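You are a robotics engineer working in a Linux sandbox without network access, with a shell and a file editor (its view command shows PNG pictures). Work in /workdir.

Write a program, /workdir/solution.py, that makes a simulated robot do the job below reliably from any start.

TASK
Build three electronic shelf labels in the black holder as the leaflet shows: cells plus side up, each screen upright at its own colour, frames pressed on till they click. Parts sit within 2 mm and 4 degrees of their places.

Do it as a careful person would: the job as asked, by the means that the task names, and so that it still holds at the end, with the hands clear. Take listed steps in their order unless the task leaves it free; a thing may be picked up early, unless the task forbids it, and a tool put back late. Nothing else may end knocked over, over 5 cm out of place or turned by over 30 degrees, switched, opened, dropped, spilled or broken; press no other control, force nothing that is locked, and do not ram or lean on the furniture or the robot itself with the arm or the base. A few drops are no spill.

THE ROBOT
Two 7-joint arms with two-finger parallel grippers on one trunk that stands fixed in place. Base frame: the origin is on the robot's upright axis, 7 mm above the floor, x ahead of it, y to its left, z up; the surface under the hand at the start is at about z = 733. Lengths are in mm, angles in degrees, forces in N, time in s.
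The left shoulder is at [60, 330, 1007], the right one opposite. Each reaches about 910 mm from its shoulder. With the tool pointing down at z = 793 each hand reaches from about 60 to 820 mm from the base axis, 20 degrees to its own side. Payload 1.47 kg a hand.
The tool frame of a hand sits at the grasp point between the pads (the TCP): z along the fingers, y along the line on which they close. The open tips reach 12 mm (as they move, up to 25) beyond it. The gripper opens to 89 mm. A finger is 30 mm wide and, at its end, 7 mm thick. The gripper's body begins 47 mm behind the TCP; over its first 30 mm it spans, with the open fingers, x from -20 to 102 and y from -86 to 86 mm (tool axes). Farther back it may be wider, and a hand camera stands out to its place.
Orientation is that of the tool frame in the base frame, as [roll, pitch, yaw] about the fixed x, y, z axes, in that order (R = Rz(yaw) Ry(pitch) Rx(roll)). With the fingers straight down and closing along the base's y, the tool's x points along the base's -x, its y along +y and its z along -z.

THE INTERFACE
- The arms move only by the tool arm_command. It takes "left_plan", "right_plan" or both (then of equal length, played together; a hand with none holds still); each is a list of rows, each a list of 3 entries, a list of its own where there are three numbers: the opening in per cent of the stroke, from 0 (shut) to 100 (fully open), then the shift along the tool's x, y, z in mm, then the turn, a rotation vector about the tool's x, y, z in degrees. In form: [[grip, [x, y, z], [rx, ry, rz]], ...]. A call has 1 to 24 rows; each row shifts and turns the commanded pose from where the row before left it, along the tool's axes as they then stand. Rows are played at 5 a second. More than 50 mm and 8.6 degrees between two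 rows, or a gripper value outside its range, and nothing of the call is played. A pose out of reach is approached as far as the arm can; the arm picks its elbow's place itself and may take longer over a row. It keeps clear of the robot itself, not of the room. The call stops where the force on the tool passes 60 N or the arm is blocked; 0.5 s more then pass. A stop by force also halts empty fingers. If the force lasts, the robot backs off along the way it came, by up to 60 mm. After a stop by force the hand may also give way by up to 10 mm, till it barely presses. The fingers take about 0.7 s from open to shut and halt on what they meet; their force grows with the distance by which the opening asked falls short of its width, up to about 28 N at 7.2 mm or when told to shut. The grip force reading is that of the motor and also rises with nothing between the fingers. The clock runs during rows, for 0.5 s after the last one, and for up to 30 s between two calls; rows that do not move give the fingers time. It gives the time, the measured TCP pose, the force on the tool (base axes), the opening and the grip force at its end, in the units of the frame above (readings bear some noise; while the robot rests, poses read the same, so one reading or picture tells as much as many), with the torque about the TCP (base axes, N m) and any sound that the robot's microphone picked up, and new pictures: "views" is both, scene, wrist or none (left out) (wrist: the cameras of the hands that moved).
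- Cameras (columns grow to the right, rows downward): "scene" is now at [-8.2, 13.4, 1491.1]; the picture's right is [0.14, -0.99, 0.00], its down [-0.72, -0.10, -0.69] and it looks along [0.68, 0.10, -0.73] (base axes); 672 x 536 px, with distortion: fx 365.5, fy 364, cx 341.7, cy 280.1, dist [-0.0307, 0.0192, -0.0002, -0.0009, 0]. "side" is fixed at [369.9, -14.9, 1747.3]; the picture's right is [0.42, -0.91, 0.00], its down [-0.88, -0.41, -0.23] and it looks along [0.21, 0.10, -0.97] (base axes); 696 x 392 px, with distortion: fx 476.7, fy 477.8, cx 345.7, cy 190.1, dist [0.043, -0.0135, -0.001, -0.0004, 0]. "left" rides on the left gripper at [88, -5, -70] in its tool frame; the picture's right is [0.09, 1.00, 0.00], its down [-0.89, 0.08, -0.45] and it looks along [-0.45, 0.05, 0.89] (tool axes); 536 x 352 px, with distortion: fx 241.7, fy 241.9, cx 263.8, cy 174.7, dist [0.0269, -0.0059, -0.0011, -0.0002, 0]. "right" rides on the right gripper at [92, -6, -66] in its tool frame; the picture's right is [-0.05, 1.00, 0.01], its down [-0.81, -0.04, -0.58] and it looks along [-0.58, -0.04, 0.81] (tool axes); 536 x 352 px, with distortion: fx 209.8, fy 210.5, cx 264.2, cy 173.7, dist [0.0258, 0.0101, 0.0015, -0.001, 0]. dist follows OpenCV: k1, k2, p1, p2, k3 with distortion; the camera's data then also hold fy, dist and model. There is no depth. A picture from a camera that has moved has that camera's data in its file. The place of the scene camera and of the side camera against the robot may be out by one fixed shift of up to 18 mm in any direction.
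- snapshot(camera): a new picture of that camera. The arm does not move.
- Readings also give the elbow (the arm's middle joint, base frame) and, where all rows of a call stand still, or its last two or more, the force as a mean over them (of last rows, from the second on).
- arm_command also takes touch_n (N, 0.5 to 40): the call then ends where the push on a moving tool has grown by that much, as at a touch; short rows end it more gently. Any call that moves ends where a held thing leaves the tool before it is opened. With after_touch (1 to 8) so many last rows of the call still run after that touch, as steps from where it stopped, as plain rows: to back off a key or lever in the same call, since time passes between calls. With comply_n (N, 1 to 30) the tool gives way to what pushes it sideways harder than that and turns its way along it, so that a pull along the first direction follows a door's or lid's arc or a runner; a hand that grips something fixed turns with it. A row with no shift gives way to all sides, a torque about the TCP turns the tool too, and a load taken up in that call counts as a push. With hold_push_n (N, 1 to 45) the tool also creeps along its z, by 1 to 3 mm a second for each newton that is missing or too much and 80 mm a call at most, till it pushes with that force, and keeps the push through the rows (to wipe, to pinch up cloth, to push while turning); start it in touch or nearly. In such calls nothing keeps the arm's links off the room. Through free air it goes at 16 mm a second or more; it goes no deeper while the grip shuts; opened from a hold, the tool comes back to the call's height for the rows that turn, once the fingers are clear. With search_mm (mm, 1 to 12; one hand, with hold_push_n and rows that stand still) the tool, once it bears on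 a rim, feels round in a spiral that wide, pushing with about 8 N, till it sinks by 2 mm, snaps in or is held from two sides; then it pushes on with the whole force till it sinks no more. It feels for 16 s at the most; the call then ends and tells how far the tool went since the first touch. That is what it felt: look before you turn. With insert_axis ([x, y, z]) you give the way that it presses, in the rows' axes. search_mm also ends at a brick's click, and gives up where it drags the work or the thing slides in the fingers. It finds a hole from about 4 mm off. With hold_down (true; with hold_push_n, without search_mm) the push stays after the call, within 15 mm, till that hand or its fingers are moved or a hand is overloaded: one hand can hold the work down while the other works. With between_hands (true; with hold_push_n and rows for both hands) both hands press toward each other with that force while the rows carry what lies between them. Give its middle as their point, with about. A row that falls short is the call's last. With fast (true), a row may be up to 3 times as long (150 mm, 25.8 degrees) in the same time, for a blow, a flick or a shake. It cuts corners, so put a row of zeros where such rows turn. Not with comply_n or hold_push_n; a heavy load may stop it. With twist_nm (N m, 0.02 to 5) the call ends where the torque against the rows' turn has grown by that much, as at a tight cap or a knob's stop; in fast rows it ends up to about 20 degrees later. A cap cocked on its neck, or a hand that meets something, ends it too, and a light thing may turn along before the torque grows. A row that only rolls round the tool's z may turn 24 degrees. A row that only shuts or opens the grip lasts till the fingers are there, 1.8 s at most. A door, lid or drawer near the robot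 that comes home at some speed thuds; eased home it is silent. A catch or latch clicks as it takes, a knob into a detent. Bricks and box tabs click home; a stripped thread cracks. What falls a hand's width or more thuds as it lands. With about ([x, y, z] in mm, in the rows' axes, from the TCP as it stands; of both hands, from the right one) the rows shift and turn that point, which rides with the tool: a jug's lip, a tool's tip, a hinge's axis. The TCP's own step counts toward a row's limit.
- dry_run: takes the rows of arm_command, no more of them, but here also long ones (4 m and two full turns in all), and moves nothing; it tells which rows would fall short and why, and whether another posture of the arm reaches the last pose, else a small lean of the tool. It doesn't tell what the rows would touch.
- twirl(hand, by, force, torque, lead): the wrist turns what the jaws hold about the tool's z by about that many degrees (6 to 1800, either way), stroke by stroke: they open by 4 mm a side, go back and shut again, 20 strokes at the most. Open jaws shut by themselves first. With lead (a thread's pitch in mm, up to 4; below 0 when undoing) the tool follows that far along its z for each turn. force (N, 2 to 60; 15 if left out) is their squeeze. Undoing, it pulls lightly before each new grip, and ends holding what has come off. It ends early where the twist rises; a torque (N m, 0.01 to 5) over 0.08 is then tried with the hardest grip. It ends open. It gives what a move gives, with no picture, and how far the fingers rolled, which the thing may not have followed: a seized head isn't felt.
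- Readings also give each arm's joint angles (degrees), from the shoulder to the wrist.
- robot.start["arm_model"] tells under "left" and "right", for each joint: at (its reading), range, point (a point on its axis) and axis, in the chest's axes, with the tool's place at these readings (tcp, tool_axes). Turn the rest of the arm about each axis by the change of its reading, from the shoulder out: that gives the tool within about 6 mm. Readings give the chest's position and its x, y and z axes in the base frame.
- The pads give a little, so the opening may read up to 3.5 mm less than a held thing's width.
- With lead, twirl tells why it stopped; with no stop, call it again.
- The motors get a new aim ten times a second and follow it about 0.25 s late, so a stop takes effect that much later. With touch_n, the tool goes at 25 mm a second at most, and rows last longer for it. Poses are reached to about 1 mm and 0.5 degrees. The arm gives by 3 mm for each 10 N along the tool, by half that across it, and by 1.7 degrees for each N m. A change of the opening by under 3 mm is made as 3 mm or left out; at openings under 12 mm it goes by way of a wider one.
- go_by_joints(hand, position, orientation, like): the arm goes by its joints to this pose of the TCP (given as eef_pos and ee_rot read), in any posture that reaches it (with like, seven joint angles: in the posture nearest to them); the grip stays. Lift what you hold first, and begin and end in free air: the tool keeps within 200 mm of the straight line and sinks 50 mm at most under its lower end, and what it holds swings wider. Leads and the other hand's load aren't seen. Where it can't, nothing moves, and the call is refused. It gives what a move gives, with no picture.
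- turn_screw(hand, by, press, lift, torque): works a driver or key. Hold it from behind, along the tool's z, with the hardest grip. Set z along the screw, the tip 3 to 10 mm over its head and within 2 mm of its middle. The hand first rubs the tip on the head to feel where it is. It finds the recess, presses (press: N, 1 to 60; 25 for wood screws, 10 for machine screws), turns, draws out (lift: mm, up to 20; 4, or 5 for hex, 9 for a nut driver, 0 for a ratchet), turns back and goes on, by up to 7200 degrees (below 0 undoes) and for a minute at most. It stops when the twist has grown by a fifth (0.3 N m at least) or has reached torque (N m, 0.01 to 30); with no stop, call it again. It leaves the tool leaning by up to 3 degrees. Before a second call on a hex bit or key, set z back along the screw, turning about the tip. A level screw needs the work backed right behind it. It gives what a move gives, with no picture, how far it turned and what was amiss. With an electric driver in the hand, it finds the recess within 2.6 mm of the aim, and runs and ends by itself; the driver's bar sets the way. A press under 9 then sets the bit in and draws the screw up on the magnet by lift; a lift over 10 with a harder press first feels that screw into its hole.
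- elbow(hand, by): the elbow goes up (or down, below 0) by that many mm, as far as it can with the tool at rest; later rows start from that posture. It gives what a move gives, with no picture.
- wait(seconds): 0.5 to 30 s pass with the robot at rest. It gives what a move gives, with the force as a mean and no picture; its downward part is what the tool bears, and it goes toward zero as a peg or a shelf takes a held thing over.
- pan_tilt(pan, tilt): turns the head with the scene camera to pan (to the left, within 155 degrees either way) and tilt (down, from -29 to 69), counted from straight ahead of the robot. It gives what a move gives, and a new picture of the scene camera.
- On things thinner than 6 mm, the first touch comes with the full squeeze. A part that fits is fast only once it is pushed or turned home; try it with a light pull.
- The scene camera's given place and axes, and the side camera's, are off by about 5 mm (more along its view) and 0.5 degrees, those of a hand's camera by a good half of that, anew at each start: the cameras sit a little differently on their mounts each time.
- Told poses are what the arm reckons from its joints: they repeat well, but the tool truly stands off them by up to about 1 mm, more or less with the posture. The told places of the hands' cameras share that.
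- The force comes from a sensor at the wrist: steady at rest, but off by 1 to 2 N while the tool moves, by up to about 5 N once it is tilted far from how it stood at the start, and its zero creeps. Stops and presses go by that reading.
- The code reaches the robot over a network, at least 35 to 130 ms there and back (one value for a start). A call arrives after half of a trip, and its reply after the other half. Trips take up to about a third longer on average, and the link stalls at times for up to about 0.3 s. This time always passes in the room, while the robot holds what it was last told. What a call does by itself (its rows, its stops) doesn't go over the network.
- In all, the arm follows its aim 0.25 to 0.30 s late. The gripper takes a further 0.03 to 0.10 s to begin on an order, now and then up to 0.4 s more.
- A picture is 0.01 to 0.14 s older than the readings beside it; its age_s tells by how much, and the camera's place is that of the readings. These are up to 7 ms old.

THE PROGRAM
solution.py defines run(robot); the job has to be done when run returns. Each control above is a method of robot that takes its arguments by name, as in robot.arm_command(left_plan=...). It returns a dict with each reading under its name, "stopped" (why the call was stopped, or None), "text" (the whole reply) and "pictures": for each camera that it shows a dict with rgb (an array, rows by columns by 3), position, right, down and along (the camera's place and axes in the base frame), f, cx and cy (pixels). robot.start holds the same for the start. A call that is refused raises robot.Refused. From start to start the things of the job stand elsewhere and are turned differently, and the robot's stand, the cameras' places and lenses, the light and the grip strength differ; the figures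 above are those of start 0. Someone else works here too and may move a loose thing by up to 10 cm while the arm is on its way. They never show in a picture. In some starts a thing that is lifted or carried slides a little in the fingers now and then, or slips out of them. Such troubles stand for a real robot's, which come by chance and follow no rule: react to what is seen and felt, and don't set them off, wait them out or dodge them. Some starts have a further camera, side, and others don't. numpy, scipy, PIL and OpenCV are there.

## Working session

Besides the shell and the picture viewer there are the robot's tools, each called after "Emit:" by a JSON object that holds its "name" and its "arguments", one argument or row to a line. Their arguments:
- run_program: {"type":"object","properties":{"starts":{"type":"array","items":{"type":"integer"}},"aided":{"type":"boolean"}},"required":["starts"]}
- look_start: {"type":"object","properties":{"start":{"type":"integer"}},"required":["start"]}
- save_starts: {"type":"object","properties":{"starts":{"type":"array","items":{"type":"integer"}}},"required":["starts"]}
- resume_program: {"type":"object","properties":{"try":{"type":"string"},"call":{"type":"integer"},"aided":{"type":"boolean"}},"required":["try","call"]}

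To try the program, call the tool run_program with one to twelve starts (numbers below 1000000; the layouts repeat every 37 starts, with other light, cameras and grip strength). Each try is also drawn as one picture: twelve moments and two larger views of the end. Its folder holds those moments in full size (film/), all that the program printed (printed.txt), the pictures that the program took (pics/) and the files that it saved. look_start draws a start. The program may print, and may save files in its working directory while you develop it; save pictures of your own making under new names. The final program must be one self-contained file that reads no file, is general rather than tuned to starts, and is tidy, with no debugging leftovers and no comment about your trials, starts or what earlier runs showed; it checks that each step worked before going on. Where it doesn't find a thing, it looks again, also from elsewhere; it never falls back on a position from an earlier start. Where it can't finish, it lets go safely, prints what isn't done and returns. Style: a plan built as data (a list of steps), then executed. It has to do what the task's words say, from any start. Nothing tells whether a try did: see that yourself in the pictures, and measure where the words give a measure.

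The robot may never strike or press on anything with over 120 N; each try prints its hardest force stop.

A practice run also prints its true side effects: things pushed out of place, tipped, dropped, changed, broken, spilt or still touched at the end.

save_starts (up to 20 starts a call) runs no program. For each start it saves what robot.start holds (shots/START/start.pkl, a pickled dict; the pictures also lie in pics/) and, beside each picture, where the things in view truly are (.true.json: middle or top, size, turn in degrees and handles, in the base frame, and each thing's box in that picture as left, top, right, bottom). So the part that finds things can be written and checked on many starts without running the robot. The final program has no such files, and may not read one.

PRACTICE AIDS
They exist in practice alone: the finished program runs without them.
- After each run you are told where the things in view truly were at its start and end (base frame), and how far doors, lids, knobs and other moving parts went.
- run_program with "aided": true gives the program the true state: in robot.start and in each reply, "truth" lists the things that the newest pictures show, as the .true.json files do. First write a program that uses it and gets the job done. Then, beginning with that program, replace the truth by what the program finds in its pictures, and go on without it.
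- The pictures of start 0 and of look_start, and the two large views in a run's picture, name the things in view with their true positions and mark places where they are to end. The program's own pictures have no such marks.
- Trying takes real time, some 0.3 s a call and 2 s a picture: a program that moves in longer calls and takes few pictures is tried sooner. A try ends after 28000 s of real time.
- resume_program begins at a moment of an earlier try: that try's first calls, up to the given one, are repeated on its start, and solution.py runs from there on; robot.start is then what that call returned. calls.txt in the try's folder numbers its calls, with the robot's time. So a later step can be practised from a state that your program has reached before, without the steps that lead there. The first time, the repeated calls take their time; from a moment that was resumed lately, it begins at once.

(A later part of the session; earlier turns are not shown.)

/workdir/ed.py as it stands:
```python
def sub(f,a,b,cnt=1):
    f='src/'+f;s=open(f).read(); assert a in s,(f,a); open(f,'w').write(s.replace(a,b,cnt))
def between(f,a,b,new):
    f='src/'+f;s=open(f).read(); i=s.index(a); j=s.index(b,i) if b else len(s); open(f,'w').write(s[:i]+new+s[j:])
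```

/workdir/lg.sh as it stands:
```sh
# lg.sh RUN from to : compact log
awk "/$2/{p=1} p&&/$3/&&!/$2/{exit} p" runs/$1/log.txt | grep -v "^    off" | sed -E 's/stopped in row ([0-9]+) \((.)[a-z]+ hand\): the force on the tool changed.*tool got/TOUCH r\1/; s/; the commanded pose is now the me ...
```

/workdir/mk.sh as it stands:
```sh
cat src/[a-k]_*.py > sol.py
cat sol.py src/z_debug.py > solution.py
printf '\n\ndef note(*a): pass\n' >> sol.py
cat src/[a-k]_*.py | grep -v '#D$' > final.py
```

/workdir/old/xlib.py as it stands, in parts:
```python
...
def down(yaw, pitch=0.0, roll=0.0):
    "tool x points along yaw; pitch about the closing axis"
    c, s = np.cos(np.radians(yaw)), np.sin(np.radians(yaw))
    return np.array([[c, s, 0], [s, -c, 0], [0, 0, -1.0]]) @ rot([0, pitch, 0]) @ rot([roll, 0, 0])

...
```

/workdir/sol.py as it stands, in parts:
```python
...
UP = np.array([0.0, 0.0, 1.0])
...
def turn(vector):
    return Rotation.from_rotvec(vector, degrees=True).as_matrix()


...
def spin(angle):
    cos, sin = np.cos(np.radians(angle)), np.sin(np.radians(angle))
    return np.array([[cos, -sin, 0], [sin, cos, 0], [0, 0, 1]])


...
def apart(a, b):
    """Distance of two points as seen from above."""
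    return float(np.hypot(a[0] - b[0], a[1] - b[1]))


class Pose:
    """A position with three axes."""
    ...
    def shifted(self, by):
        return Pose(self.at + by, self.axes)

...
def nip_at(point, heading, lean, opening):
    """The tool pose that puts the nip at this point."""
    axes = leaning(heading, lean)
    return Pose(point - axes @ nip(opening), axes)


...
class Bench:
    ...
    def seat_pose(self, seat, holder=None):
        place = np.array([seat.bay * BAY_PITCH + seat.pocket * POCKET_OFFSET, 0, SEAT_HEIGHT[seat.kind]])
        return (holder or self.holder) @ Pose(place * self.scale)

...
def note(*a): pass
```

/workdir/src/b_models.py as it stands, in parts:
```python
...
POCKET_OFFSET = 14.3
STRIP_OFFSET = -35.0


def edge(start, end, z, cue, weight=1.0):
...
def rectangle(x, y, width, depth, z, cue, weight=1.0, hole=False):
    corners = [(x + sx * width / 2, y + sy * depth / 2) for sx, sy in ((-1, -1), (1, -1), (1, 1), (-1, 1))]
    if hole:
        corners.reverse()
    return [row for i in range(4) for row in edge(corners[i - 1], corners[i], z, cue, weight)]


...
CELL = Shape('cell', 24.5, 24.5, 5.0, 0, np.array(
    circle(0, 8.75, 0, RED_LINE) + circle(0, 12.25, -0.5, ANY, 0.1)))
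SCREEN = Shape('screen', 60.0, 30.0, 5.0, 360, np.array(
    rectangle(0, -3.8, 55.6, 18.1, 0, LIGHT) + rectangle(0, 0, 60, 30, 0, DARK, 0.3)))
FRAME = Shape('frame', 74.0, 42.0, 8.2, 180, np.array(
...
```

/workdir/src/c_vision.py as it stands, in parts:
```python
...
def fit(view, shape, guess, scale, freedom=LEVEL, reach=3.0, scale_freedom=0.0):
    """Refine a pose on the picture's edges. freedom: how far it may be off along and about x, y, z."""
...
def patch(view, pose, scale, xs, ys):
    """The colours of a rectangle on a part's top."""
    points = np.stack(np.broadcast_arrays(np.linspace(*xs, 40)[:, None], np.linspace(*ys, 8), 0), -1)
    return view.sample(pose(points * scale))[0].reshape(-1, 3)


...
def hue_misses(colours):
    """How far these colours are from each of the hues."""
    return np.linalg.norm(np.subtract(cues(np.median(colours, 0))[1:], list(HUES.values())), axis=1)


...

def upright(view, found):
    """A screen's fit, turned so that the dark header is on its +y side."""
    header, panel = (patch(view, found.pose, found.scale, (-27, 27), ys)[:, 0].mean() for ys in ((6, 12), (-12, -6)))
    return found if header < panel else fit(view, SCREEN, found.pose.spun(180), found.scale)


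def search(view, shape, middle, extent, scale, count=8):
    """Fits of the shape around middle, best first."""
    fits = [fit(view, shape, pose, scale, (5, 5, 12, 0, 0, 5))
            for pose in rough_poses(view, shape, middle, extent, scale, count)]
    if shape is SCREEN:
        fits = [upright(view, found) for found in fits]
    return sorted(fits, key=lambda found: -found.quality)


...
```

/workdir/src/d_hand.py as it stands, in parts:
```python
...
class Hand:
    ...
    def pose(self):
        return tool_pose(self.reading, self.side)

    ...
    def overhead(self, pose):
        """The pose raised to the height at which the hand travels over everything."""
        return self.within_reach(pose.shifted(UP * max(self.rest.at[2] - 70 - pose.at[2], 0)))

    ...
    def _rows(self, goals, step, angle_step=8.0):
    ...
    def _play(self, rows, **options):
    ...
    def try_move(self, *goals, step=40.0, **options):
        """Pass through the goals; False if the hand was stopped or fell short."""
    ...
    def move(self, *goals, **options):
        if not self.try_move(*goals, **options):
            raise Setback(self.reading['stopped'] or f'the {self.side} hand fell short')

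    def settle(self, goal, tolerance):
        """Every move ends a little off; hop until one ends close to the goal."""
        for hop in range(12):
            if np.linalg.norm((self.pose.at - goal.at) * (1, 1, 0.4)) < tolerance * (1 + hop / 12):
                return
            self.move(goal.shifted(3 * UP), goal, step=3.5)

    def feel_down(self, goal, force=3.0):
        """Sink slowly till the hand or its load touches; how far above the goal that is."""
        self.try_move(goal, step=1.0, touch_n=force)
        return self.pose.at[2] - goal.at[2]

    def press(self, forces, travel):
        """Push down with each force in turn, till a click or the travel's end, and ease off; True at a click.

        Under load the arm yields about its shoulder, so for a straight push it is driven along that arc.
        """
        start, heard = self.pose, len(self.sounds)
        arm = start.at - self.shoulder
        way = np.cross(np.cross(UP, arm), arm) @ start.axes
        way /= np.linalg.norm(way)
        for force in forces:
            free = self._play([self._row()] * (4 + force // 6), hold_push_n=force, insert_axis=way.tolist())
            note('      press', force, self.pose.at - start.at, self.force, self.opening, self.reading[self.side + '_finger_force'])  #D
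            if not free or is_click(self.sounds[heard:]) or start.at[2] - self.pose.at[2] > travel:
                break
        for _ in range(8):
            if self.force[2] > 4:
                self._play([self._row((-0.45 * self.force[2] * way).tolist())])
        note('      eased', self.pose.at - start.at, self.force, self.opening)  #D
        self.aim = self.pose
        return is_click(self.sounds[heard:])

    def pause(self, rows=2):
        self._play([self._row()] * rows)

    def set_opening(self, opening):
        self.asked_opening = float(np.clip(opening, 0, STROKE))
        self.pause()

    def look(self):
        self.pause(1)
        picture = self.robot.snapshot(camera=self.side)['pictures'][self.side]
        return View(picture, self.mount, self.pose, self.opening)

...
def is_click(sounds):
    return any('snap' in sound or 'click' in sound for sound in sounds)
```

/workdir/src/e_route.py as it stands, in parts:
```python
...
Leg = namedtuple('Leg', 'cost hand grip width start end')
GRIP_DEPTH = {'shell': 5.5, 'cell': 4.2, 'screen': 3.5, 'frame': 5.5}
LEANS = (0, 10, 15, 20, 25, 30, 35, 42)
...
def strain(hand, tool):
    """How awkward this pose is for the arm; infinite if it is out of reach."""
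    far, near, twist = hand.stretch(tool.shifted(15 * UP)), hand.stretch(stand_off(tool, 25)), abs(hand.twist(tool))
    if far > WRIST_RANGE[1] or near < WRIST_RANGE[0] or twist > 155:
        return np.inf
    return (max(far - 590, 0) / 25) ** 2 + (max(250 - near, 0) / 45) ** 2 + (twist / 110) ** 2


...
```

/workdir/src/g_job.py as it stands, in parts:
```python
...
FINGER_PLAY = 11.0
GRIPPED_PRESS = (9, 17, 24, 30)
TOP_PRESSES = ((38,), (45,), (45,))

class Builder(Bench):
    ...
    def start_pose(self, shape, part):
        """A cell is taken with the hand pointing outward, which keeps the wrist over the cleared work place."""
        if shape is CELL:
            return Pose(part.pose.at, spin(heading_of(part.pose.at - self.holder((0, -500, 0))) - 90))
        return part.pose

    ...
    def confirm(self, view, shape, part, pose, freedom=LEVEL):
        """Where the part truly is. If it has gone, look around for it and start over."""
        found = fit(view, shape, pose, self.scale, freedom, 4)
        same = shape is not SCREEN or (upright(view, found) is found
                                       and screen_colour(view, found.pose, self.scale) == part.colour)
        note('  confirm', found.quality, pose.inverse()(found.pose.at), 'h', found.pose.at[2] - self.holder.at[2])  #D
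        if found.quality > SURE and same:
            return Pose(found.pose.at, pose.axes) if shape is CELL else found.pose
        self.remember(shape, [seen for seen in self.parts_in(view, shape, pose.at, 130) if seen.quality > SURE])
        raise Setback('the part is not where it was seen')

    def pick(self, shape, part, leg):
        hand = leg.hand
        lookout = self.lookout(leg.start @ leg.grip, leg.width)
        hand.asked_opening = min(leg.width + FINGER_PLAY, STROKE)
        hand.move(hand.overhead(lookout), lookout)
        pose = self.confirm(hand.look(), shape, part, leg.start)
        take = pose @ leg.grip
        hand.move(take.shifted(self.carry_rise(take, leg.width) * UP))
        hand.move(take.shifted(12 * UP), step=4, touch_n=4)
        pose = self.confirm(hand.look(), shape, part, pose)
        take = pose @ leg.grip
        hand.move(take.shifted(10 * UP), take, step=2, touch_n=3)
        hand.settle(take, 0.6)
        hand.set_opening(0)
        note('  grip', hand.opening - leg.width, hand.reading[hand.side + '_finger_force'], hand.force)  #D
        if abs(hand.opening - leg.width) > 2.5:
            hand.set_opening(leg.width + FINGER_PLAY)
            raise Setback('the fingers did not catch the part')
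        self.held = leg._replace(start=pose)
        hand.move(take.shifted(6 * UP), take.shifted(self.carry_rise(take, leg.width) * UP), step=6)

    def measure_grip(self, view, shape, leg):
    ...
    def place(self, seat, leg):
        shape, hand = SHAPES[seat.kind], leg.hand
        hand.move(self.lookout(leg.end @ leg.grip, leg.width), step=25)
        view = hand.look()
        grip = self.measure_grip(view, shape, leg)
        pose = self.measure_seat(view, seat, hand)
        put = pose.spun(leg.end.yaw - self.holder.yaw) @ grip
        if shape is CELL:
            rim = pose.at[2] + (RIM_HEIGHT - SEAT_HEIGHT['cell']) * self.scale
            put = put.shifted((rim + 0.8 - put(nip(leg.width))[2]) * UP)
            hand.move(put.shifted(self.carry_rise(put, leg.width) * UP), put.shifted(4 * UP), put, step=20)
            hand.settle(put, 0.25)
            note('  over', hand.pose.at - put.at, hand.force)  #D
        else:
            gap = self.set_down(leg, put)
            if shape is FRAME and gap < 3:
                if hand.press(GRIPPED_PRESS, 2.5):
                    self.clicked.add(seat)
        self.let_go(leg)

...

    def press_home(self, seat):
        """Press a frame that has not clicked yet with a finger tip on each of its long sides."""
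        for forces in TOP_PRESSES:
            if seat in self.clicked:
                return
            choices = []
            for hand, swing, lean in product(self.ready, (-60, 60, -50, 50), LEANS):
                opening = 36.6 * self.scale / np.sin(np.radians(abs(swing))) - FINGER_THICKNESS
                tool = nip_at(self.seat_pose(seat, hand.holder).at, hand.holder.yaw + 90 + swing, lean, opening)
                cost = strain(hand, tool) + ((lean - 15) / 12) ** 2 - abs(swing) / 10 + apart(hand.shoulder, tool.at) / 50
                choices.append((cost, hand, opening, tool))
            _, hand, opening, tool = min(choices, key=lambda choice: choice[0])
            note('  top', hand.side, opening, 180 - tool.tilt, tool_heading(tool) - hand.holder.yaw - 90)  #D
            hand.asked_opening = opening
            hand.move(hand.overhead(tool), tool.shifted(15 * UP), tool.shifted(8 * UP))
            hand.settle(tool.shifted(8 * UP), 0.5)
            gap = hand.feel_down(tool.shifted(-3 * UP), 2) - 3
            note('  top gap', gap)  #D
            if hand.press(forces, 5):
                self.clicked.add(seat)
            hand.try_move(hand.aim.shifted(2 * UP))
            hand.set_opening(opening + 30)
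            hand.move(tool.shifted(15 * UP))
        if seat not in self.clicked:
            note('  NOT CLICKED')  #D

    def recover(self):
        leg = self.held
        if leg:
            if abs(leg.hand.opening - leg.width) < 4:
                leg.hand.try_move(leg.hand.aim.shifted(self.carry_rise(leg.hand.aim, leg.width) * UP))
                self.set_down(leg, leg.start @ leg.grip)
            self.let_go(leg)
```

View /workdir/v/a.png

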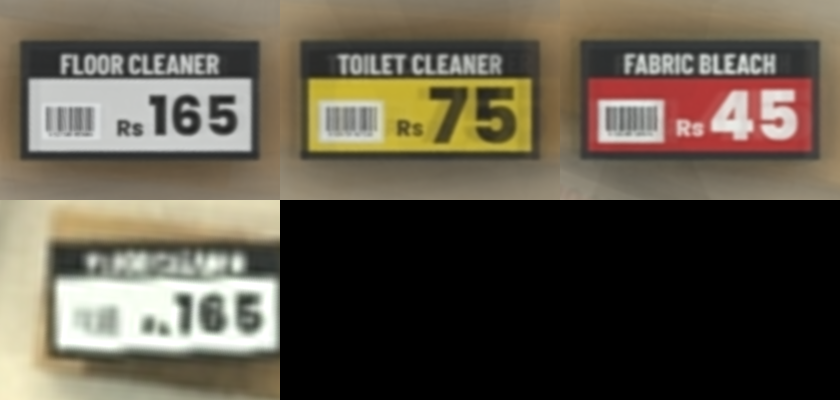

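```bash
cd /workdir && cat > e1.py <<'E'
from ed import *
sub('b_models.py',"STRIP_OFFSET = -35.0\n","STRIP_OFFSET = -35.0\nPANEL_OFFSET = -3.8\n")
sub('b_models.py',"rectangle(0, -3.8, 55.6","rectangle(0, PANEL_OFFSET, 55.6")
sub('c_vision.py',"[0].reshape(-1, 3)","[0]")
sub('c_vision.py',"np.median(colours, 0)","np.median(colours, (0, 1))")
between('c_vision.py','def upright(','def search(','''def half_turned(screen, scale):
    """A screen's pose after half a turn about the middle of its coloured panel."""
    return screen @ Pose((0, 2 * PANEL_OFFSET * scale, 0), spin(180))


def is_upright(view, screen, scale):
    """Whether the header's dark corners, its lettering and the big digits are where this pose has them."""
    def evidence(pose):
        corner = np.mean([patch(view, pose, scale, xs, (7.7, 13.2))[..., 0] for xs in ((-27, -22), (22, 27))])
        letters = patch(view, pose, scale, (-18, 18), (7.7, 10.7))[..., 1].mean(1).std()
        digits = patch(view, pose, scale, (11, 23), (-6.3, -1.3))[..., 1].std(1).mean()
        return (letters + 1) * (digits + 1) / (corner + 8)

    return evidence(screen) > evidence(half_turned(screen, scale))


''')
sub('c_vision.py',"fits = [upright(view, found) for found in fits]","""fits = [found if is_upright(view, found.pose, scale) else fit(view, shape, half_turned(found.pose, scale), scale)
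                for found in fits]""")
sub('g_job.py',"upright(view, found) is found","is_upright(view, found.pose, self.scale)")
between('d_hand.py','    def press(','    def pause(','''    def _loaded(self, pose, force):
        """The aim that makes the tool, held up at pose, push straight down. The arm yields about its shoulder."""
        arm = pose.at - self.shoulder
        moment = np.cross(UP, arm) * force / 1000
        return Pose(pose.at + np.cross(moment, arm) * ARM_YIELD - 2 * UP, turn(moment * WRIST_YIELD) @ pose.axes)

    def bear_down(self, forces, travel):
        """Push the held part down ever harder, till it clicks or the pads slide, and ease off; True at a click."""
        start, heard = self.pose, len(self.sounds)
        for force in forces:
            rows = self._rows([self._loaded(start, force)], 12)
            self.aim = self._loaded(start, force)
            free = self._play(rows)
            note('      bear', force, self.pose.at - start.at, self.force, self.opening)  #D
            if not free or is_click(self.sounds[heard:]) or start.at[2] - self.pose.at[2] > travel:
                break
        self.try_move(start.shifted((self.pose.at - start.at) * UP), step=12)
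        note('      eased', self.pose.at - start.at, self.force, self.opening)  #D
        return is_click(self.sounds[heard:])

    def press(self, force):
        """Push down once with the finger tips and come back; True at a click."""
        start, heard = self.pose, len(self.sounds)
        self.try_move(*[self._loaded(start, force)] * 3, start.shifted(2 * UP), step=12)
        note('      press', force, self.pose.at - start.at, self.force, self.opening)  #D
        return is_click(self.sounds[heard:])

''')
sub('d_hand.py',"STILL = ","ARM_YIELD = (0.00216, 0.00216, 0.002)\nWRIST_YIELD = 0.105\nSTILL = ")
between('e_route.py','GRIP_DEPTH =','LEANS',"GRIP_DEPTH = {'shell': 5.5, 'cell': 5.0, 'screen': 4.5, 'frame': 5.5}\n")
sub('e_route.py',"""    if shape is CELL:
        setback = max(setback, 2.6)
""","""    if shape is CELL and lean:
        setback = 4.0
        depth += setback * np.tan(slope)
""")
sub('g_job.py',"GRIPPED_PRESS = (9, 17, 24, 30)\nTOP_PRESSES = ((38,), (45,), (45,))","GRIPPED_PRESS = (9, 16, 22, 28)\nTOP_PRESS = (24, 32, 40, 47, 53)")
sub('g_job.py',"hand.press(GRIPPED_PRESS, 2.5)","hand.bear_down(GRIPPED_PRESS, 2.0)")
between('g_job.py','    def press_home(','    def recover(','''    def press_home(self, seat):
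        """Press a frame that has not clicked yet, with a finger tip on each of its ends."""
        if seat in self.clicked:
            return
        opening = 59 * self.scale
        choices = []
        for hand, lean in product(self.ready, LEANS[1:]):
            tool = nip_at(self.seat_pose(seat, hand.holder).at, hand.holder.yaw + 90, lean, opening)
            choices.append((strain(hand, tool) + ((lean - 22) / 8) ** 2 + apart(hand.shoulder, tool.at) / 50, hand, tool))
        _, hand, tool = min(choices, key=lambda choice: choice[0])
        note('  top', hand.side, opening, 180 - tool.tilt)  #D
        hand.asked_opening = opening
        hand.move(hand.overhead(tool), tool.shifted(15 * UP))
        for force in TOP_PRESS:
            hand.move(tool.shifted(5 * UP), step=4, touch_n=4)
            hand.settle(tool.shifted(5 * UP), 0.5)
            gap = hand.feel_down(tool.shifted(-3 * UP), 2) - 3
            note('  top gap', gap)  #D
            if gap < 2.5 and hand.press(force):
                self.clicked.add(seat)
                break
        hand.set_opening(opening + 25)
        hand.move(tool.shifted(15 * UP))
        if seat not in self.clicked:
            note('  NOT CLICKED')  #D

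''')
sub('g_job.py',"        self.held = leg._replace(start=pose)\n","        self.held = leg._replace(start=pose)\n        hand.look()  #D\n")
E
python e1.py && sh mk.sh && python -c "import sol"
```

```text
(no output)
```

Emit:
{"name": "run_program", "arguments": {
  "starts": [2,3,6,7,8,9,13,14]
}}

```text
start 2: the program ran to its end; ended at 660 s after 468 calls; force stops 0; side effects: none; picture: runs/028_start2/film.png
truly, at the start (base frame, mm): label back shell middle [540.0, 317.0, 747.0], turned -79.0 degrees; coin cell middle [712.0, 330.0, 758.0], turned 62.0 degrees; coin cell middle [686.0, -124.0, 758.0], turned -70.0 degrees; white price screen middle [643.0, 196.0, 759.0], turned -115.0 degrees; label back shell middle [560.0, 209.0, 747.0], turned -75.0 degrees; coin cell middle [773.0, 324.0, 758.0], turned -101.0 degrees; coin cell middle [738.0, -130.0, 758.0], turned -107.0 degrees; yellow price screen middle [643.0, 3.0, 759.0], turned -68.0 degrees; label back shell middle [500.0, -22.0, 747.0], turned -78.0 degrees; coin cell middle [825.0, 319.0, 758.0], turned 97.0 degrees; coin cell middle [788.0, -130.0, 758.0], turned -79.0 degrees; red price screen middle [646.0, 100.0, 759.0], turned -84.0 degrees; label front frame middle [519.0, -162.0, 745.0], turned 124.0 degrees; label front frame middle [525.0, 78.0, 745.0], turned 77.0 degrees; label front frame middle [592.0, -149.0, 745.0], turned -71.0 degrees; thumb nut middle [610.0, -246.0, 747.0], turned -106.0 degrees
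truly, at the end (base frame, mm): label back shell middle [749.0, 12.0, 755.0], turned -87.0 degrees; coin cell middle [742.0, 124.0, 757.0], turned 31.0 degrees; coin cell middle [737.0, 220.0, 758.0], turned -42.0 degrees; white price screen middle [643.0, 196.0, 759.0], turned -115.0 degrees; label back shell middle [738.0, 206.0, 755.0], turned -87.0 degrees; coin cell middle [744.0, 95.0, 757.0], turned -114.0 degrees; coin cell middle [739.0, 191.0, 755.0], turned -77.0 degrees; yellow price screen middle [643.0, 3.0, 759.0], turned -68.0 degrees; label back shell middle [743.0, 110.0, 755.0], turned -87.0 degrees; coin cell middle [825.0, 319.0, 758.0], turned 97.0 degrees; coin cell middle [748.0, 27.0, 758.0], turned -59.0 degrees; red price screen middle [646.0, 100.0, 759.0], turned -84.0 degrees; label front frame middle [519.0, -162.0, 745.0], turned 124.0 degrees; label front frame middle [525.0, 78.0, 745.0], turned 77.0 degrees; label front frame middle [592.0, -149.0, 745.0], turned -71.0 degrees; green header board middle [530.0, -355.0, 780.0], turned -80.0 degrees
fit a cell in label 1: the part is not where it was seen
fit a cell in label 2: the part is not where it was seen
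fit a cell in label 3: the part is not where it was seen
fit a cell in label 3: the part is not where it was seen
fit a cell in label 3: the part is not where it was seen
fit a cell in label 3: the part is not where it was seen
fit a cell in label 3: the part is not where it was seen
Not done: fit a cell in label 3; fit a screen in label 1; fit a screen in label 2; fit a screen in label 3; fi

start 3: the program ran to its end; ended at 736 s after 590 calls; force stops 0; side effects: none; picture: runs/028_start3/film.png
truly, at the start (base frame, mm): label back shell middle [496.0, -114.0, 755.0], turned -43.0 degrees; coin cell middle [662.0, 153.0, 766.0], turned -90.0 degrees; coin cell middle [658.0, -340.0, 766.0], turned 81.0 degrees; white price screen middle [649.0, 56.0, 767.0], turned 107.0 degrees; label back shell middle [469.0, -316.0, 755.0], turned -102.0 degrees; coin cell middle [720.0, 157.0, 766.0], turned 76.0 degrees; coin cell middle [717.0, -345.0, 766.0], turned 98.0 degrees; yellow price screen middle [638.0, -141.0, 767.0], turned -81.0 degrees; label back shell middle [565.0, 148.0, 755.0], turned 95.0 degrees; coin cell middle [781.0, 165.0, 766.0], turned 83.0 degrees; coin cell middle [776.0, -351.0, 766.0], turned -108.0 degrees; red price screen middle [651.0, -41.0, 767.0], turned 88.0 degrees; label front frame middle [532.0, -28.0, 753.0], turned -85.0 degrees; label front frame middle [517.0, 76.0, 753.0], turned 99.0 degrees; label front frame middle [578.0, -279.0, 753.0], turned -114.0 degrees; thumb nut middle [525.0, -374.0, 756.0], turned -134.0 degrees
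truly, at the end (base frame, mm): label back shell middle [736.0, -75.0, 763.0], turned -98.0 degrees; coin cell middle [722.0, -177.0, 764.0], turned -120.0 degrees; coin cell middle [726.0, -150.0, 763.0], turned 109.0 degrees; white price screen middle [751.0, 14.0, 769.0], turned -98.0 degrees; label back shell middle [724.0, -164.0, 763.0], turned -98.0 degrees; coin cell middle [752.0, 27.0, 764.0], turned 51.0 degrees; coin cell middle [735.0, -89.0, 764.0], turned 127.0 degrees; yellow price screen middle [737.0, -75.0, 769.0], turned -98.0 degrees; label back shell middle [750.0, 14.0, 763.0], turned 82.0 degrees; coin cell middle [748.0, 0.0, 764.0], turned 56.0 degrees; coin cell middle [738.0, -62.0, 764.0], turned -82.0 degrees; red price screen middle [724.0, -164.0, 768.0], turned -98.0 degrees; label front frame middle [736.0, -75.0, 770.0], turned -98.0 degrees; label front frame middle [750.0, 14.0, 770.0], turned 82.0 degrees; label front frame middle [724.0, -164.0, 770.0], turned -98.0 degrees; green header board middle [450.0, -478.0, 791.0], turned -95.0 degrees
fit a cell in label 3: the part is not where it was seen
fit a screen in label 3: the part is not where it was seen
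All three labels are built.

start 6: the program ran to its end; ended at 739 s after 563 calls; force stops 0; side effects: none; picture: runs/028_start6/film.png
truly, at the start (base frame, mm): label back shell middle [609.0, 78.0, 748.0], turned -85.0 degrees; coin cell middle [694.0, 58.0, 760.0], turned 112.0 degrees; coin cell middle [638.0, -363.0, 760.0], turned -91.0 degrees; white price screen middle [613.0, -246.0, 759.0], turned 60.0 degrees; label back shell middle [547.0, 5.0, 748.0], turned -97.0 degrees; coin cell middle [760.0, 63.0, 760.0], turned -87.0 degrees; coin cell middle [702.0, -365.0, 760.0], turned 87.0 degrees; yellow price screen middle [673.0, -42.0, 759.0], turned 72.0 degrees; label back shell middle [551.0, -98.0, 748.0], turned -86.0 degrees; coin cell middle [818.0, 56.0, 760.0], turned -100.0 degrees; coin cell middle [762.0, -369.0, 760.0], turned -96.0 degrees; red price screen middle [640.0, -142.0, 759.0], turned -101.0 degrees; label front frame middle [510.0, -236.0, 747.0], turned 137.0 degrees; label front frame middle [430.0, -330.0, 747.0], turned -3.0 degrees; label front frame middle [519.0, -389.0, 747.0], turned 95.0 degrees; green header board middle [409.0, -494.0, 780.0], turned -123.0 degrees
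truly, at the end (base frame, mm): label back shell middle [731.0, -161.0, 757.0], turned -105.0 degrees; coin cell middle [734.0, -147.0, 758.0], turned 85.0 degrees; coin cell middle [727.0, -175.0, 758.0], turned -64.0 degrees; white price screen middle [755.0, -68.0, 763.0], turned -105.0 degrees; label back shell middle [706.0, -254.0, 757.0], turned -105.0 degrees; coin cell middle [758.0, -53.0, 758.0], turned -113.0 degrees; coin cell middle [702.0, -268.0, 758.0], turned 107.0 degrees; yellow price screen middle [730.0, -160.0, 764.0], turned -105.0 degrees; label back shell middle [755.0, -67.0, 757.0], turned -105.0 degrees; coin cell middle [752.0, -81.0, 757.0], turned -108.0 degrees; coin cell middle [710.0, -240.0, 757.0], turned -78.0 degrees; red price screen middle [706.0, -254.0, 763.0], turned -105.0 degrees; label front frame middle [755.0, -67.0, 764.0], turned 76.0 degrees; label front frame middle [706.0, -254.0, 764.0], turned -105.0 degrees; label front frame middle [729.0, -158.0, 767.0], turned 75.0 degrees; green header board middle [409.0, -494.0, 780.0], turned -123.0 degrees
fit a cell in label 1: the part is not where it was seen
All three labels are built.

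start 7: the program ran to its end; ended at 834 s after 632 calls; force stops 0; side effects: none; picture: runs/028_start7/film.png
truly, at the start (base frame, mm): label back shell middle [428.0, 263.0, 753.0], turned -90.0 degrees; coin cell middle [561.0, 284.0, 765.0], turned -79.0 degrees; coin cell middle [716.0, -205.0, 765.0], turned -67.0 degrees; white price screen middle [527.0, 186.0, 766.0], turned -77.0 degrees; label back shell middle [448.0, 172.0, 753.0], turned -56.0 degrees; coin cell middle [613.0, 306.0, 765.0], turned 123.0 degrees; coin cell middle [771.0, -183.0, 765.0], turned 101.0 degrees; yellow price screen middle [593.0, 8.0, 766.0], turned -85.0 degrees; label back shell middle [478.0, 57.0, 753.0], turned -64.0 degrees; coin cell middle [666.0, 327.0, 765.0], turned -79.0 degrees; coin cell middle [826.0, -160.0, 765.0], turned -75.0 degrees; red price screen middle [566.0, 97.0, 766.0], turned -80.0 degrees; label front frame middle [573.0, -96.0, 752.0], turned 63.0 degrees; label front frame middle [517.0, -234.0, 752.0], turned 161.0 degrees; label front frame middle [611.0, -208.0, 752.0], turned -114.0 degrees; screen board middle [563.0, 100.0, 756.0], turned -70.0 degrees
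truly, at the end (base frame, mm): label back shell middle [726.0, -13.0, 761.0], turned -81.0 degrees; coin cell middle [711.0, 87.0, 763.0], turned -108.0 degrees; coin cell middle [728.0, -26.0, 762.0], turned -37.0 degrees; white price screen middle [697.0, 162.0, 768.0], turned -83.0 degrees; label back shell middle [699.0, 161.0, 761.0], turned -81.0 degrees; coin cell middle [697.0, 175.0, 763.0], turned 89.0 degrees; coin cell middle [724.0, 0.0, 762.0], turned 125.0 degrees; yellow price screen middle [713.0, 74.0, 768.0], turned -80.0 degrees; label back shell middle [713.0, 74.0, 761.0], turned -81.0 degrees; coin cell middle [701.0, 149.0, 763.0], turned -108.0 degrees; coin cell middle [714.0, 61.0, 763.0], turned -54.0 degrees; red price screen middle [726.0, -13.0, 767.0], turned -82.0 degrees; label front frame middle [718.0, 61.0, 771.0], turned 98.0 degrees; label front frame middle [699.0, 161.0, 769.0], turned -82.0 degrees; label front frame middle [726.0, -13.0, 768.0], turned -81.0 degrees; green header board middle [541.0, -388.0, 790.0], turned -77.0 degrees
fit a cell in label 2: the part is not where it was seen
press frame 2 home: stopped in row 2 (left hand): the force on the tool changed by as much as was asked; the c
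All three labels are built.

start 8: the program ran to its end; ended at 726 s after 580 calls; force stops 0; side effects: none; picture: runs/028_start8/film.png
truly, at the start (base frame, mm): label back shell middle [462.0, 105.0, 743.0], turned -101.0 degrees; coin cell middle [576.0, 77.0, 755.0], turned 72.0 degrees; coin cell middle [579.0, -360.0, 755.0], turned 67.0 degrees; white price screen middle [589.0, -22.0, 755.0], turned -91.0 degrees; label back shell middle [502.0, -42.0, 743.0], turned -82.0 degrees; coin cell middle [634.0, 53.0, 755.0], turned 44.0 degrees; coin cell middle [642.0, -373.0, 755.0], turned 96.0 degrees; yellow price screen middle [555.0, -225.0, 755.0], turned 71.0 degrees; label back shell middle [462.0, -150.0, 743.0], turned -72.0 degrees; coin cell middle [690.0, 27.0, 755.0], turned -123.0 degrees; coin cell middle [698.0, -389.0, 755.0], turned 74.0 degrees; red price screen middle [567.0, -131.0, 755.0], turned -91.0 degrees; label front frame middle [393.0, -254.0, 741.0], turned 44.0 degrees; label front frame middle [380.0, -367.0, 741.0], turned -15.0 degrees; label front frame middle [464.0, -389.0, 741.0], turned 69.0 degrees; sign post middle [616.0, -468.0, 820.0], turned -60.0 degrees
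truly, at the end (base frame, mm): label back shell middle [668.0, -80.0, 750.0], turned -99.0 degrees; coin cell middle [651.0, -184.0, 752.0], turned 37.0 degrees; white price screen middle [668.0, -80.0, 756.0], turned -99.0 degrees; label back shell middle [653.0, -171.0, 750.0], turned -99.0 degrees; coin cell middle [655.0, -157.0, 751.0], turned 19.0 degrees; coin cell middle [670.0, -67.0, 751.0], turned 118.0 degrees; yellow price screen middle [653.0, -171.0, 756.0], turned -99.0 degrees; label back shell middle [639.0, -259.0, 750.0], turned -99.0 degrees; coin cell middle [637.0, -272.0, 751.0], turned -143.0 degrees; coin cell middle [641.0, -246.0, 752.0], turned 90.0 degrees; red price screen middle [639.0, -260.0, 756.0], turned -99.0 degrees; label front frame middle [668.0, -80.0, 757.0], turned 81.0 degrees; label front frame middle [639.0, -259.0, 757.0], turned -99.0 degrees; label front frame middle [653.0, -171.0, 757.0], turned 81.0 degrees; sign post middle [537.0, -514.0, 820.0], turned -60.0 degrees; green header board middle [361.0, -532.0, 776.0], turned -82.0 degrees
All three labels are built.

start 9: the program ran to its end; ended at 255 s after 181 calls; force stops 0; side effects: none; picture: runs/028_start9/film.png
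truly, at the start (base frame, mm): label back shell middle [559.0, 21.0, 755.0], turned -111.0 degrees; coin cell middle [705.0, -89.0, 767.0], turned -127.0 degrees; coin cell middle [468.0, -468.0, 767.0], turned 83.0 degrees; white price screen middle [603.0, -103.0, 767.0], turned -129.0 degrees; label back shell middle [487.0, -57.0, 755.0], turned -100.0 degrees; coin cell middle [761.0, -109.0, 767.0], turned 78.0 degrees; coin cell middle [522.0, -475.0, 767.0], turned 66.0 degrees; yellow price screen middle [516.0, -278.0, 767.0], turned -129.0 degrees; label back shell middle [416.0, -246.0, 755.0], turned -79.0 degrees; coin cell middle [815.0, -131.0, 767.0], turned -112.0 degrees; coin cell middle [584.0, -479.0, 767.0], turned -103.0 degrees; red price screen middle [565.0, -186.0, 767.0], turned -108.0 degrees; label front frame middle [334.0, -326.0, 754.0], turned 67.0 degrees; label front frame middle [274.0, -405.0, 754.0], turned 156.0 degrees; label front frame middle [439.0, -359.0, 754.0], turned -139.0 degrees; sign post middle [535.0, -564.0, 834.0], turned -79.0 degrees
truly, at the end (base frame, mm): label back shell middle [633.0, -294.0, 763.0], turned -122.0 degrees; coin cell middle [705.0, -89.0, 767.0], turned -127.0 degrees; coin cell middle [468.0, -468.0, 767.0], turned 83.0 degrees; white price screen middle [603.0, -103.0, 767.0], turned -129.0 degrees; label back shell middle [682.0, -214.0, 763.0], turned -122.0 degrees; coin cell middle [761.0, -109.0, 767.0], turned 78.0 degrees; coin cell middle [522.0, -475.0, 767.0], turned 66.0 degrees; yellow price screen middle [516.0, -278.0, 767.0], turned -129.0 degrees; label back shell middle [416.0, -246.0, 755.0], turned -79.0 degrees; coin cell middle [815.0, -131.0, 767.0],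 turned -112.0 degrees; coin cell middle [584.0, -479.0, 767.0], turned -103.0 degrees; red price screen middle [565.0, -186.0, 767.0], turned -108.0 degrees; label front frame middle [334.0, -326.0, 754.0], turned 67.0 degrees; label front frame middle [274.0, -405.0, 754.0], turned 156.0 degrees; label front frame middle [439.0, -359.0, 754.0], turned -139.0 degrees; sign post middle [444.0, -581.0, 834.0], turned -79.0 degrees
fit a shell in label 3: the part is not where it was seen
fit a shell in label 3: the part is not where it was seen
fit a shell in label 3: the part is not where it was seen
fit a shell in label 3: the part is not where it was seen
fit a shell in label 3: the part is not where it was seen
Not done: fit a shell in label 3; fit a cell in label 1; fit a cell in label 1; fit a cell in label 2; fit a c

start 13: the program ran to its end; ended at 811 s after 632 calls; force stops 0; side effects: none; picture: runs/028_start13/film.png
truly, at the start (base frame, mm): label back shell middle [589.0, -109.0, 736.0], turned -10.0 degrees; coin cell middle [613.0, 314.0, 747.0], turned 86.0 degrees; coin cell middle [703.0, -136.0, 747.0], turned -96.0 degrees; white price screen middle [679.0, 99.0, 748.0], turned -90.0 degrees; label back shell middle [549.0, 202.0, 736.0], turned -92.0 degrees; coin cell middle [678.0, 308.0, 747.0], turned -84.0 degrees; coin cell middle [757.0, -156.0, 747.0], turned 76.0 degrees; yellow price screen middle [676.0, -3.0, 748.0], turned 105.0 degrees; label back shell middle [553.0, 85.0, 736.0], turned -99.0 degrees; coin cell middle [737.0, 300.0, 747.0], turned 90.0 degrees; coin cell middle [819.0, -177.0, 747.0], turned 72.0 degrees; red price screen middle [684.0, 210.0, 748.0], turned 113.0 degrees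; label front frame middle [516.0, -66.0, 734.0], turned -99.0 degrees; label front frame middle [542.0, -177.0, 734.0], turned 7.0 degrees; label front frame middle [501.0, 289.0, 734.0], turned -81.0 degrees; cell board middle [675.0, 307.0, 737.0], turned -94.0 degrees
truly, at the end (base frame, mm): label back shell middle [760.0, 3.0, 744.0], turned -87.0 degrees; coin cell middle [754.0, 108.0, 745.0], turned 49.0 degrees; coin cell middle [756.0, 81.0, 744.0], turned -69.0 degrees; white price screen middle [751.0, 187.0, 750.0], turned -87.0 degrees; label back shell middle [755.0, 95.0, 744.0], turned -87.0 degrees; coin cell middle [750.0, 201.0, 745.0], turned -111.0 degrees; coin cell middle [761.0, -11.0, 744.0], turned 103.0 degrees; yellow price screen middle [755.0, 95.0, 750.0], turned -87.0 degrees; label back shell middle [751.0, 188.0, 744.0], turned -87.0 degrees; coin cell middle [751.0, 174.0, 745.0], turned 67.0 degrees; coin cell middle [760.0, 16.0, 744.0], turned 101.0 degrees; red price screen middle [760.0, 3.0, 749.0], turned -87.0 degrees; label front frame middle [760.0, 3.0, 751.0], turned -87.0 degrees; label front frame middle [751.0, 188.0, 751.0], turned 93.0 degrees; label front frame middle [755.0, 95.0, 751.0], turned -87.0 degrees; green header board middle [548.0, -384.0, 769.0], turned -86.0 degrees
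fit a screen in label 3: the part is not where it was seen
All three labels are built.

start 14: the program ran to its end; ended at 658 s after 570 calls; force stops 0; side effects: none; picture: runs/028_start14/film.png
truly, at the start (base frame, mm): label back shell middle [497.0, -144.0, 747.0], turned -140.0 degrees; coin cell middle [576.0, -213.0, 758.0], turned -113.0 degrees; coin cell middle [354.0, -593.0, 758.0], turned 62.0 degrees; white price screen middle [469.0, -399.0, 758.0], turned 63.0 degrees; label back shell middle [450.0, -263.0, 747.0], turned -101.0 degrees; coin cell middle [639.0, -226.0, 758.0], turned 67.0 degrees; coin cell middle [404.0, -631.0, 758.0], turned 30.0 degrees; yellow price screen middle [501.0, -307.0, 758.0], turned -108.0 degrees; label back shell middle [361.0, -325.0, 747.0], turned -103.0 degrees; coin cell middle [696.0, -236.0, 758.0], turned 112.0 degrees; coin cell middle [448.0, -665.0, 758.0], turned 85.0 degrees; red price screen middle [427.0, -495.0, 758.0], turned -113.0 degrees; label front frame middle [339.0, -407.0, 745.0], turned -25.0 degrees; label front frame middle [270.0, -468.0, 745.0], turned -68.0 degrees; label front frame middle [238.0, -571.0, 745.0], turned -61.0 degrees; cell board middle [401.0, -627.0, 748.0], turned -124.0 degrees
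truly, at the end (base frame, mm): label back shell middle [608.0, -364.0, 755.0], turned -123.0 degrees; coin cell middle [561.0, -438.0, 757.0], turned -144.0 degrees; coin cell middle [616.0, -352.0, 756.0], turned 88.0 degrees; white price screen middle [608.0, -364.0, 762.0], turned -122.0 degrees; label back shell middle [553.0, -451.0, 755.0], turned -122.0 degrees; coin cell middle [490.0, -550.0, 757.0], turned 38.0 degrees; coin cell middle [545.0, -464.0, 757.0], turned 55.0 degrees; yellow price screen middle [553.0, -451.0, 762.0], turned -122.0 degrees; label back shell middle [498.0, -537.0, 755.0], turned -122.0 degrees; coin cell middle [506.0, -524.0, 756.0], turned 86.0 degrees; coin cell middle [600.0, -378.0, 756.0], turned 103.0 degrees; red price screen middle [498.0, -537.0, 762.0], turned -123.0 degrees; label front frame middle [608.0, -364.0, 763.0], turned 58.0 degrees; label front frame middle [498.0, -537.0, 763.0], turned 58.0 degrees; label front frame middle [553.0, -451.0, 763.0], turned -123.0 degrees; screen board middle [467.0, -401.0, 748.0], turned -112.0 degrees
fit a cell in label 1: the part is not where it was seen
All three labels are built.
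```

```bash
cd /workdir && sh lg.sh 028_start2 "fit a cell" "Not done" 130 | grep -v "\[view" | head -120
```

```text
fit a cell in label 1 249.00
cell seen [(684.0, -125.0, '', 0.88), (737.0, -132.0, '', 0.83), (788.0, -131.0, '', 0.79), (713.0, 335.0, '', 0.74), (644.0, 88.0
 leg left cost 0.37 lean 25.00 twist 11.04 [683.73 -125.41 753.99] [735.93 220.75 757.65]
 confirm 0.96 [-2.17 0.13 5.07] h 10.56
 confirm 0.95 [-0.12 0. 0.56] h 11.12
 grip -0.51 27.80 [0.3 0.1 -0.3]
 in hand 0.95 [-0.1 -0.46 0.24] 0.95 [-0.11 -0.22 0.81] [0.79 0.01 0. ]
 holder 0.97 [0.02 -0.02 0.14]
 shell 0.95 [0.23 0.52 0.14] -0.31
 over [-0.04 0.22 -0.25] [0.3 -0.1 -0.2]
 SEATED cell 0.95 [0.17 0.76 1. ] [-0.41 0.42 -0. ]
fit a cell in label 1 282.90
 leg left cost 0.06 lean 20.00 twist 23.46 [644.1 88.35 755.66] [737.58 191.71 757.65]
 confirm 0.38 [0.02 -2.28 -7.27] h -0.11
>> fit a cell in label 1: the part is not where it was seen
fit a cell in label 1 293.40
 leg left cost 0.07 lean 20.00 twist 25.56 [638.5 120.79 759.8 ] [737.58 191.71 757.65]
 confirm 0.27 [1.52 -1.15 -12.52] h -1.22
>> fit a cell in label 1: the part is not where it was seen
fit a cell in label 1 303.40
 leg left cost 2.58 lean 35.00 twist 11.07 [737.02 -131.77 752.04] [737.58 191.71 757.65]
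 confirm 0.93 [-2.46 -0.45 7.27] h 10.82
 confirm 0.95 [0.35 -0.3 0.21] h 11.03
 grip -0.21 27.90 [0.2 -0.1 0.3]
 in hand 0.94 [-0.2 0.45 0.47] 0.94 [-0.22 0.57 0.99] [-0.42 0.01 -0. ]
 holder 0.98 [0.06 0.3 -0.12]
 shell 0.76 [0.2 0.56 0.17] -0.28
 over [-0.2 -0.13 -0.09] [0.2 -0.5 -0.1]
 SEATED cell 0.92 [0.11 0.76 -1.51] [0.35 -0.24 -0. ]
fit a cell in label 2 341.90
 leg left cost 0.10 lean 20.00 twist 27.88 [713.16 334.94 754.08] [741.42 124.11 757.65]
 confirm 0.21 [-0.45 0.62 -10.68] h -5.11
>> fit a cell in label 2: the part is not where it was seen
fit a cell in label 2 349.80
 leg left cost 0.10 lean 20.00 twist 27.97 [710.69 329.89 759.48] [741.42 124.11 757.65]
 confirm 0.97 [-0.09 0.14 0.27] h 11.25
 confirm 0.93 [0.23 -0.63 0.08] h 11.33
 grip -0.21 28.30 [0.7 0.2 -0.4]
 in hand 0.95 [0.18 -0.14 0.02] 0.95 [0.18 0.03 0.35] [0.56 0.22 0. ]
 holder 0.91 [0.22 -0.26 -0.33]
 shell 0.94 [-0.22 0.29 0.31] 0.10
 over [-0.16 -0.16 0.32] [0.4 -0.2 0.1]
 SEATED cell 0.95 [-0.42 0.13 0.89] [-1.26 1.32 0. ]
fit a cell in label 2 380.30
 leg left cost 0.09 lean 20.00 twist 25.12 [771.72 324.65 759.5 ] [743.08 95.08 757.65]
 confirm 0.96 [-0.3 -0.39 0.31] h 11.30
 confirm 0.94 [0.32 -0.21 0.03] h 11.33
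 grip -0.21 28.30 [1.1 0.1 0.4]
 in hand 0.94 [-0.12 0.04 0.29] 0.95 [-0.15 0.32 0.81] [0.37 -0.06 -0. ]
 holder 0.91 [0.02 0.15 -0.14]
 shell 0.76 [-0.12 0.07 0.12] 0.03
 over [-0.08 -0.24 0.42] [0.6 0. -0.2]
 SEATED cell 0.95 [0.2 0.31 0.52] [-0.3 -0.01 0. ]
fit a cell in label 3 417.70
 leg right cost 0.87 lean 30.00 twist -36.71 [788. -131.04 753.85] [746.92 27.48 757.65]
 confirm 0.97 [-0.35 -1.14 6.1 ] h 11.45
 confirm 0.98 [-0.07 -0.15 0.39] h 11.84
 grip -0.21 27.80 [0.9 0.6 1. ]
 in hand 0.95 [0.39 -0.2 -0.04] 0.95 [0.39 -0.16 0.11] [0.58 0.03 0. ]
 holder 0.99 [0.21 -0.28 0.31]
 shell 0.92 [0.27 0.43 0.03] -0.02
 over [0.27 -0.22 0.16] [0.4 0.9 0.1]
 SEATED cell 0.97 [0.4 0.41 1.95] [-0.57 0.6 -0. ]
 NOT SEATED
fit a cell in label 3 455.90
cell seen [(642.0, 90.0, '', 0.63)]
 leg right cost 0.38 lean 25.00 twist -34.56 [642.11 90.21 759.91] [748.57 -1.55 757.65]
 confirm 0.32 [-2.46 1.16 -6.58] h 4.82
>> fit a cell in label 3: the part is not where it was seen
fit a cell in label 3 496.30
cell seen [(642.0, 90.0, '', 0.64)]
 leg right cost 0.38 lean 25.00 twist -34.56 [642.19 90.27 759.19] [748.57 -1.55 757.65]
 confirm 0.30 [-0.56 0.97 -20.78] h -10.10
>> fit a cell in label 3: the part is not where it was seen
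fit a cell in label 3 538.50
cell seen [(642.0, 90.0, '', 0.63)]
 leg right cost 0.38 lean 25.00 twist -34.55 [642.04 90.46 760.19] [748.57 -1.55 757.65]
 confirm 0.33 [-2.42 1.27 -13.27] h -1.58
>> fit a cell in label 3: the part is not where it was seen
fit a cell in label 3 578.40
cell seen [(642.0, 90.0, '', 0.64)]
 leg right cost 0.38 lean 25.00 twist -34.56 [642.27 90.19 759.56] [748.57 -1.55 757.65]
 confirm 0.37 [-2.63 0.68 -10.76] h 0.30
>> fit a cell in label 3: the part is not where it was seen
fit a cell in label 3 617.00
cell seen [(642.0, 91.0, '', 0.59)]
 leg right cost 0.38 lean 25.00 twist -34.48 [642.34 91.2 762.27] [748.57 -1.55 757.65]
 confirm 0.34 [-1.01 0.41 -18.8 ] h -5.04
>> fit a cell in label 3: the part is not where it was seen
>> Not done: fit a cell in label 3; fit a screen in label 1; fit a screen in label 2; fit a screen in label 3; fit a frame in labe
```

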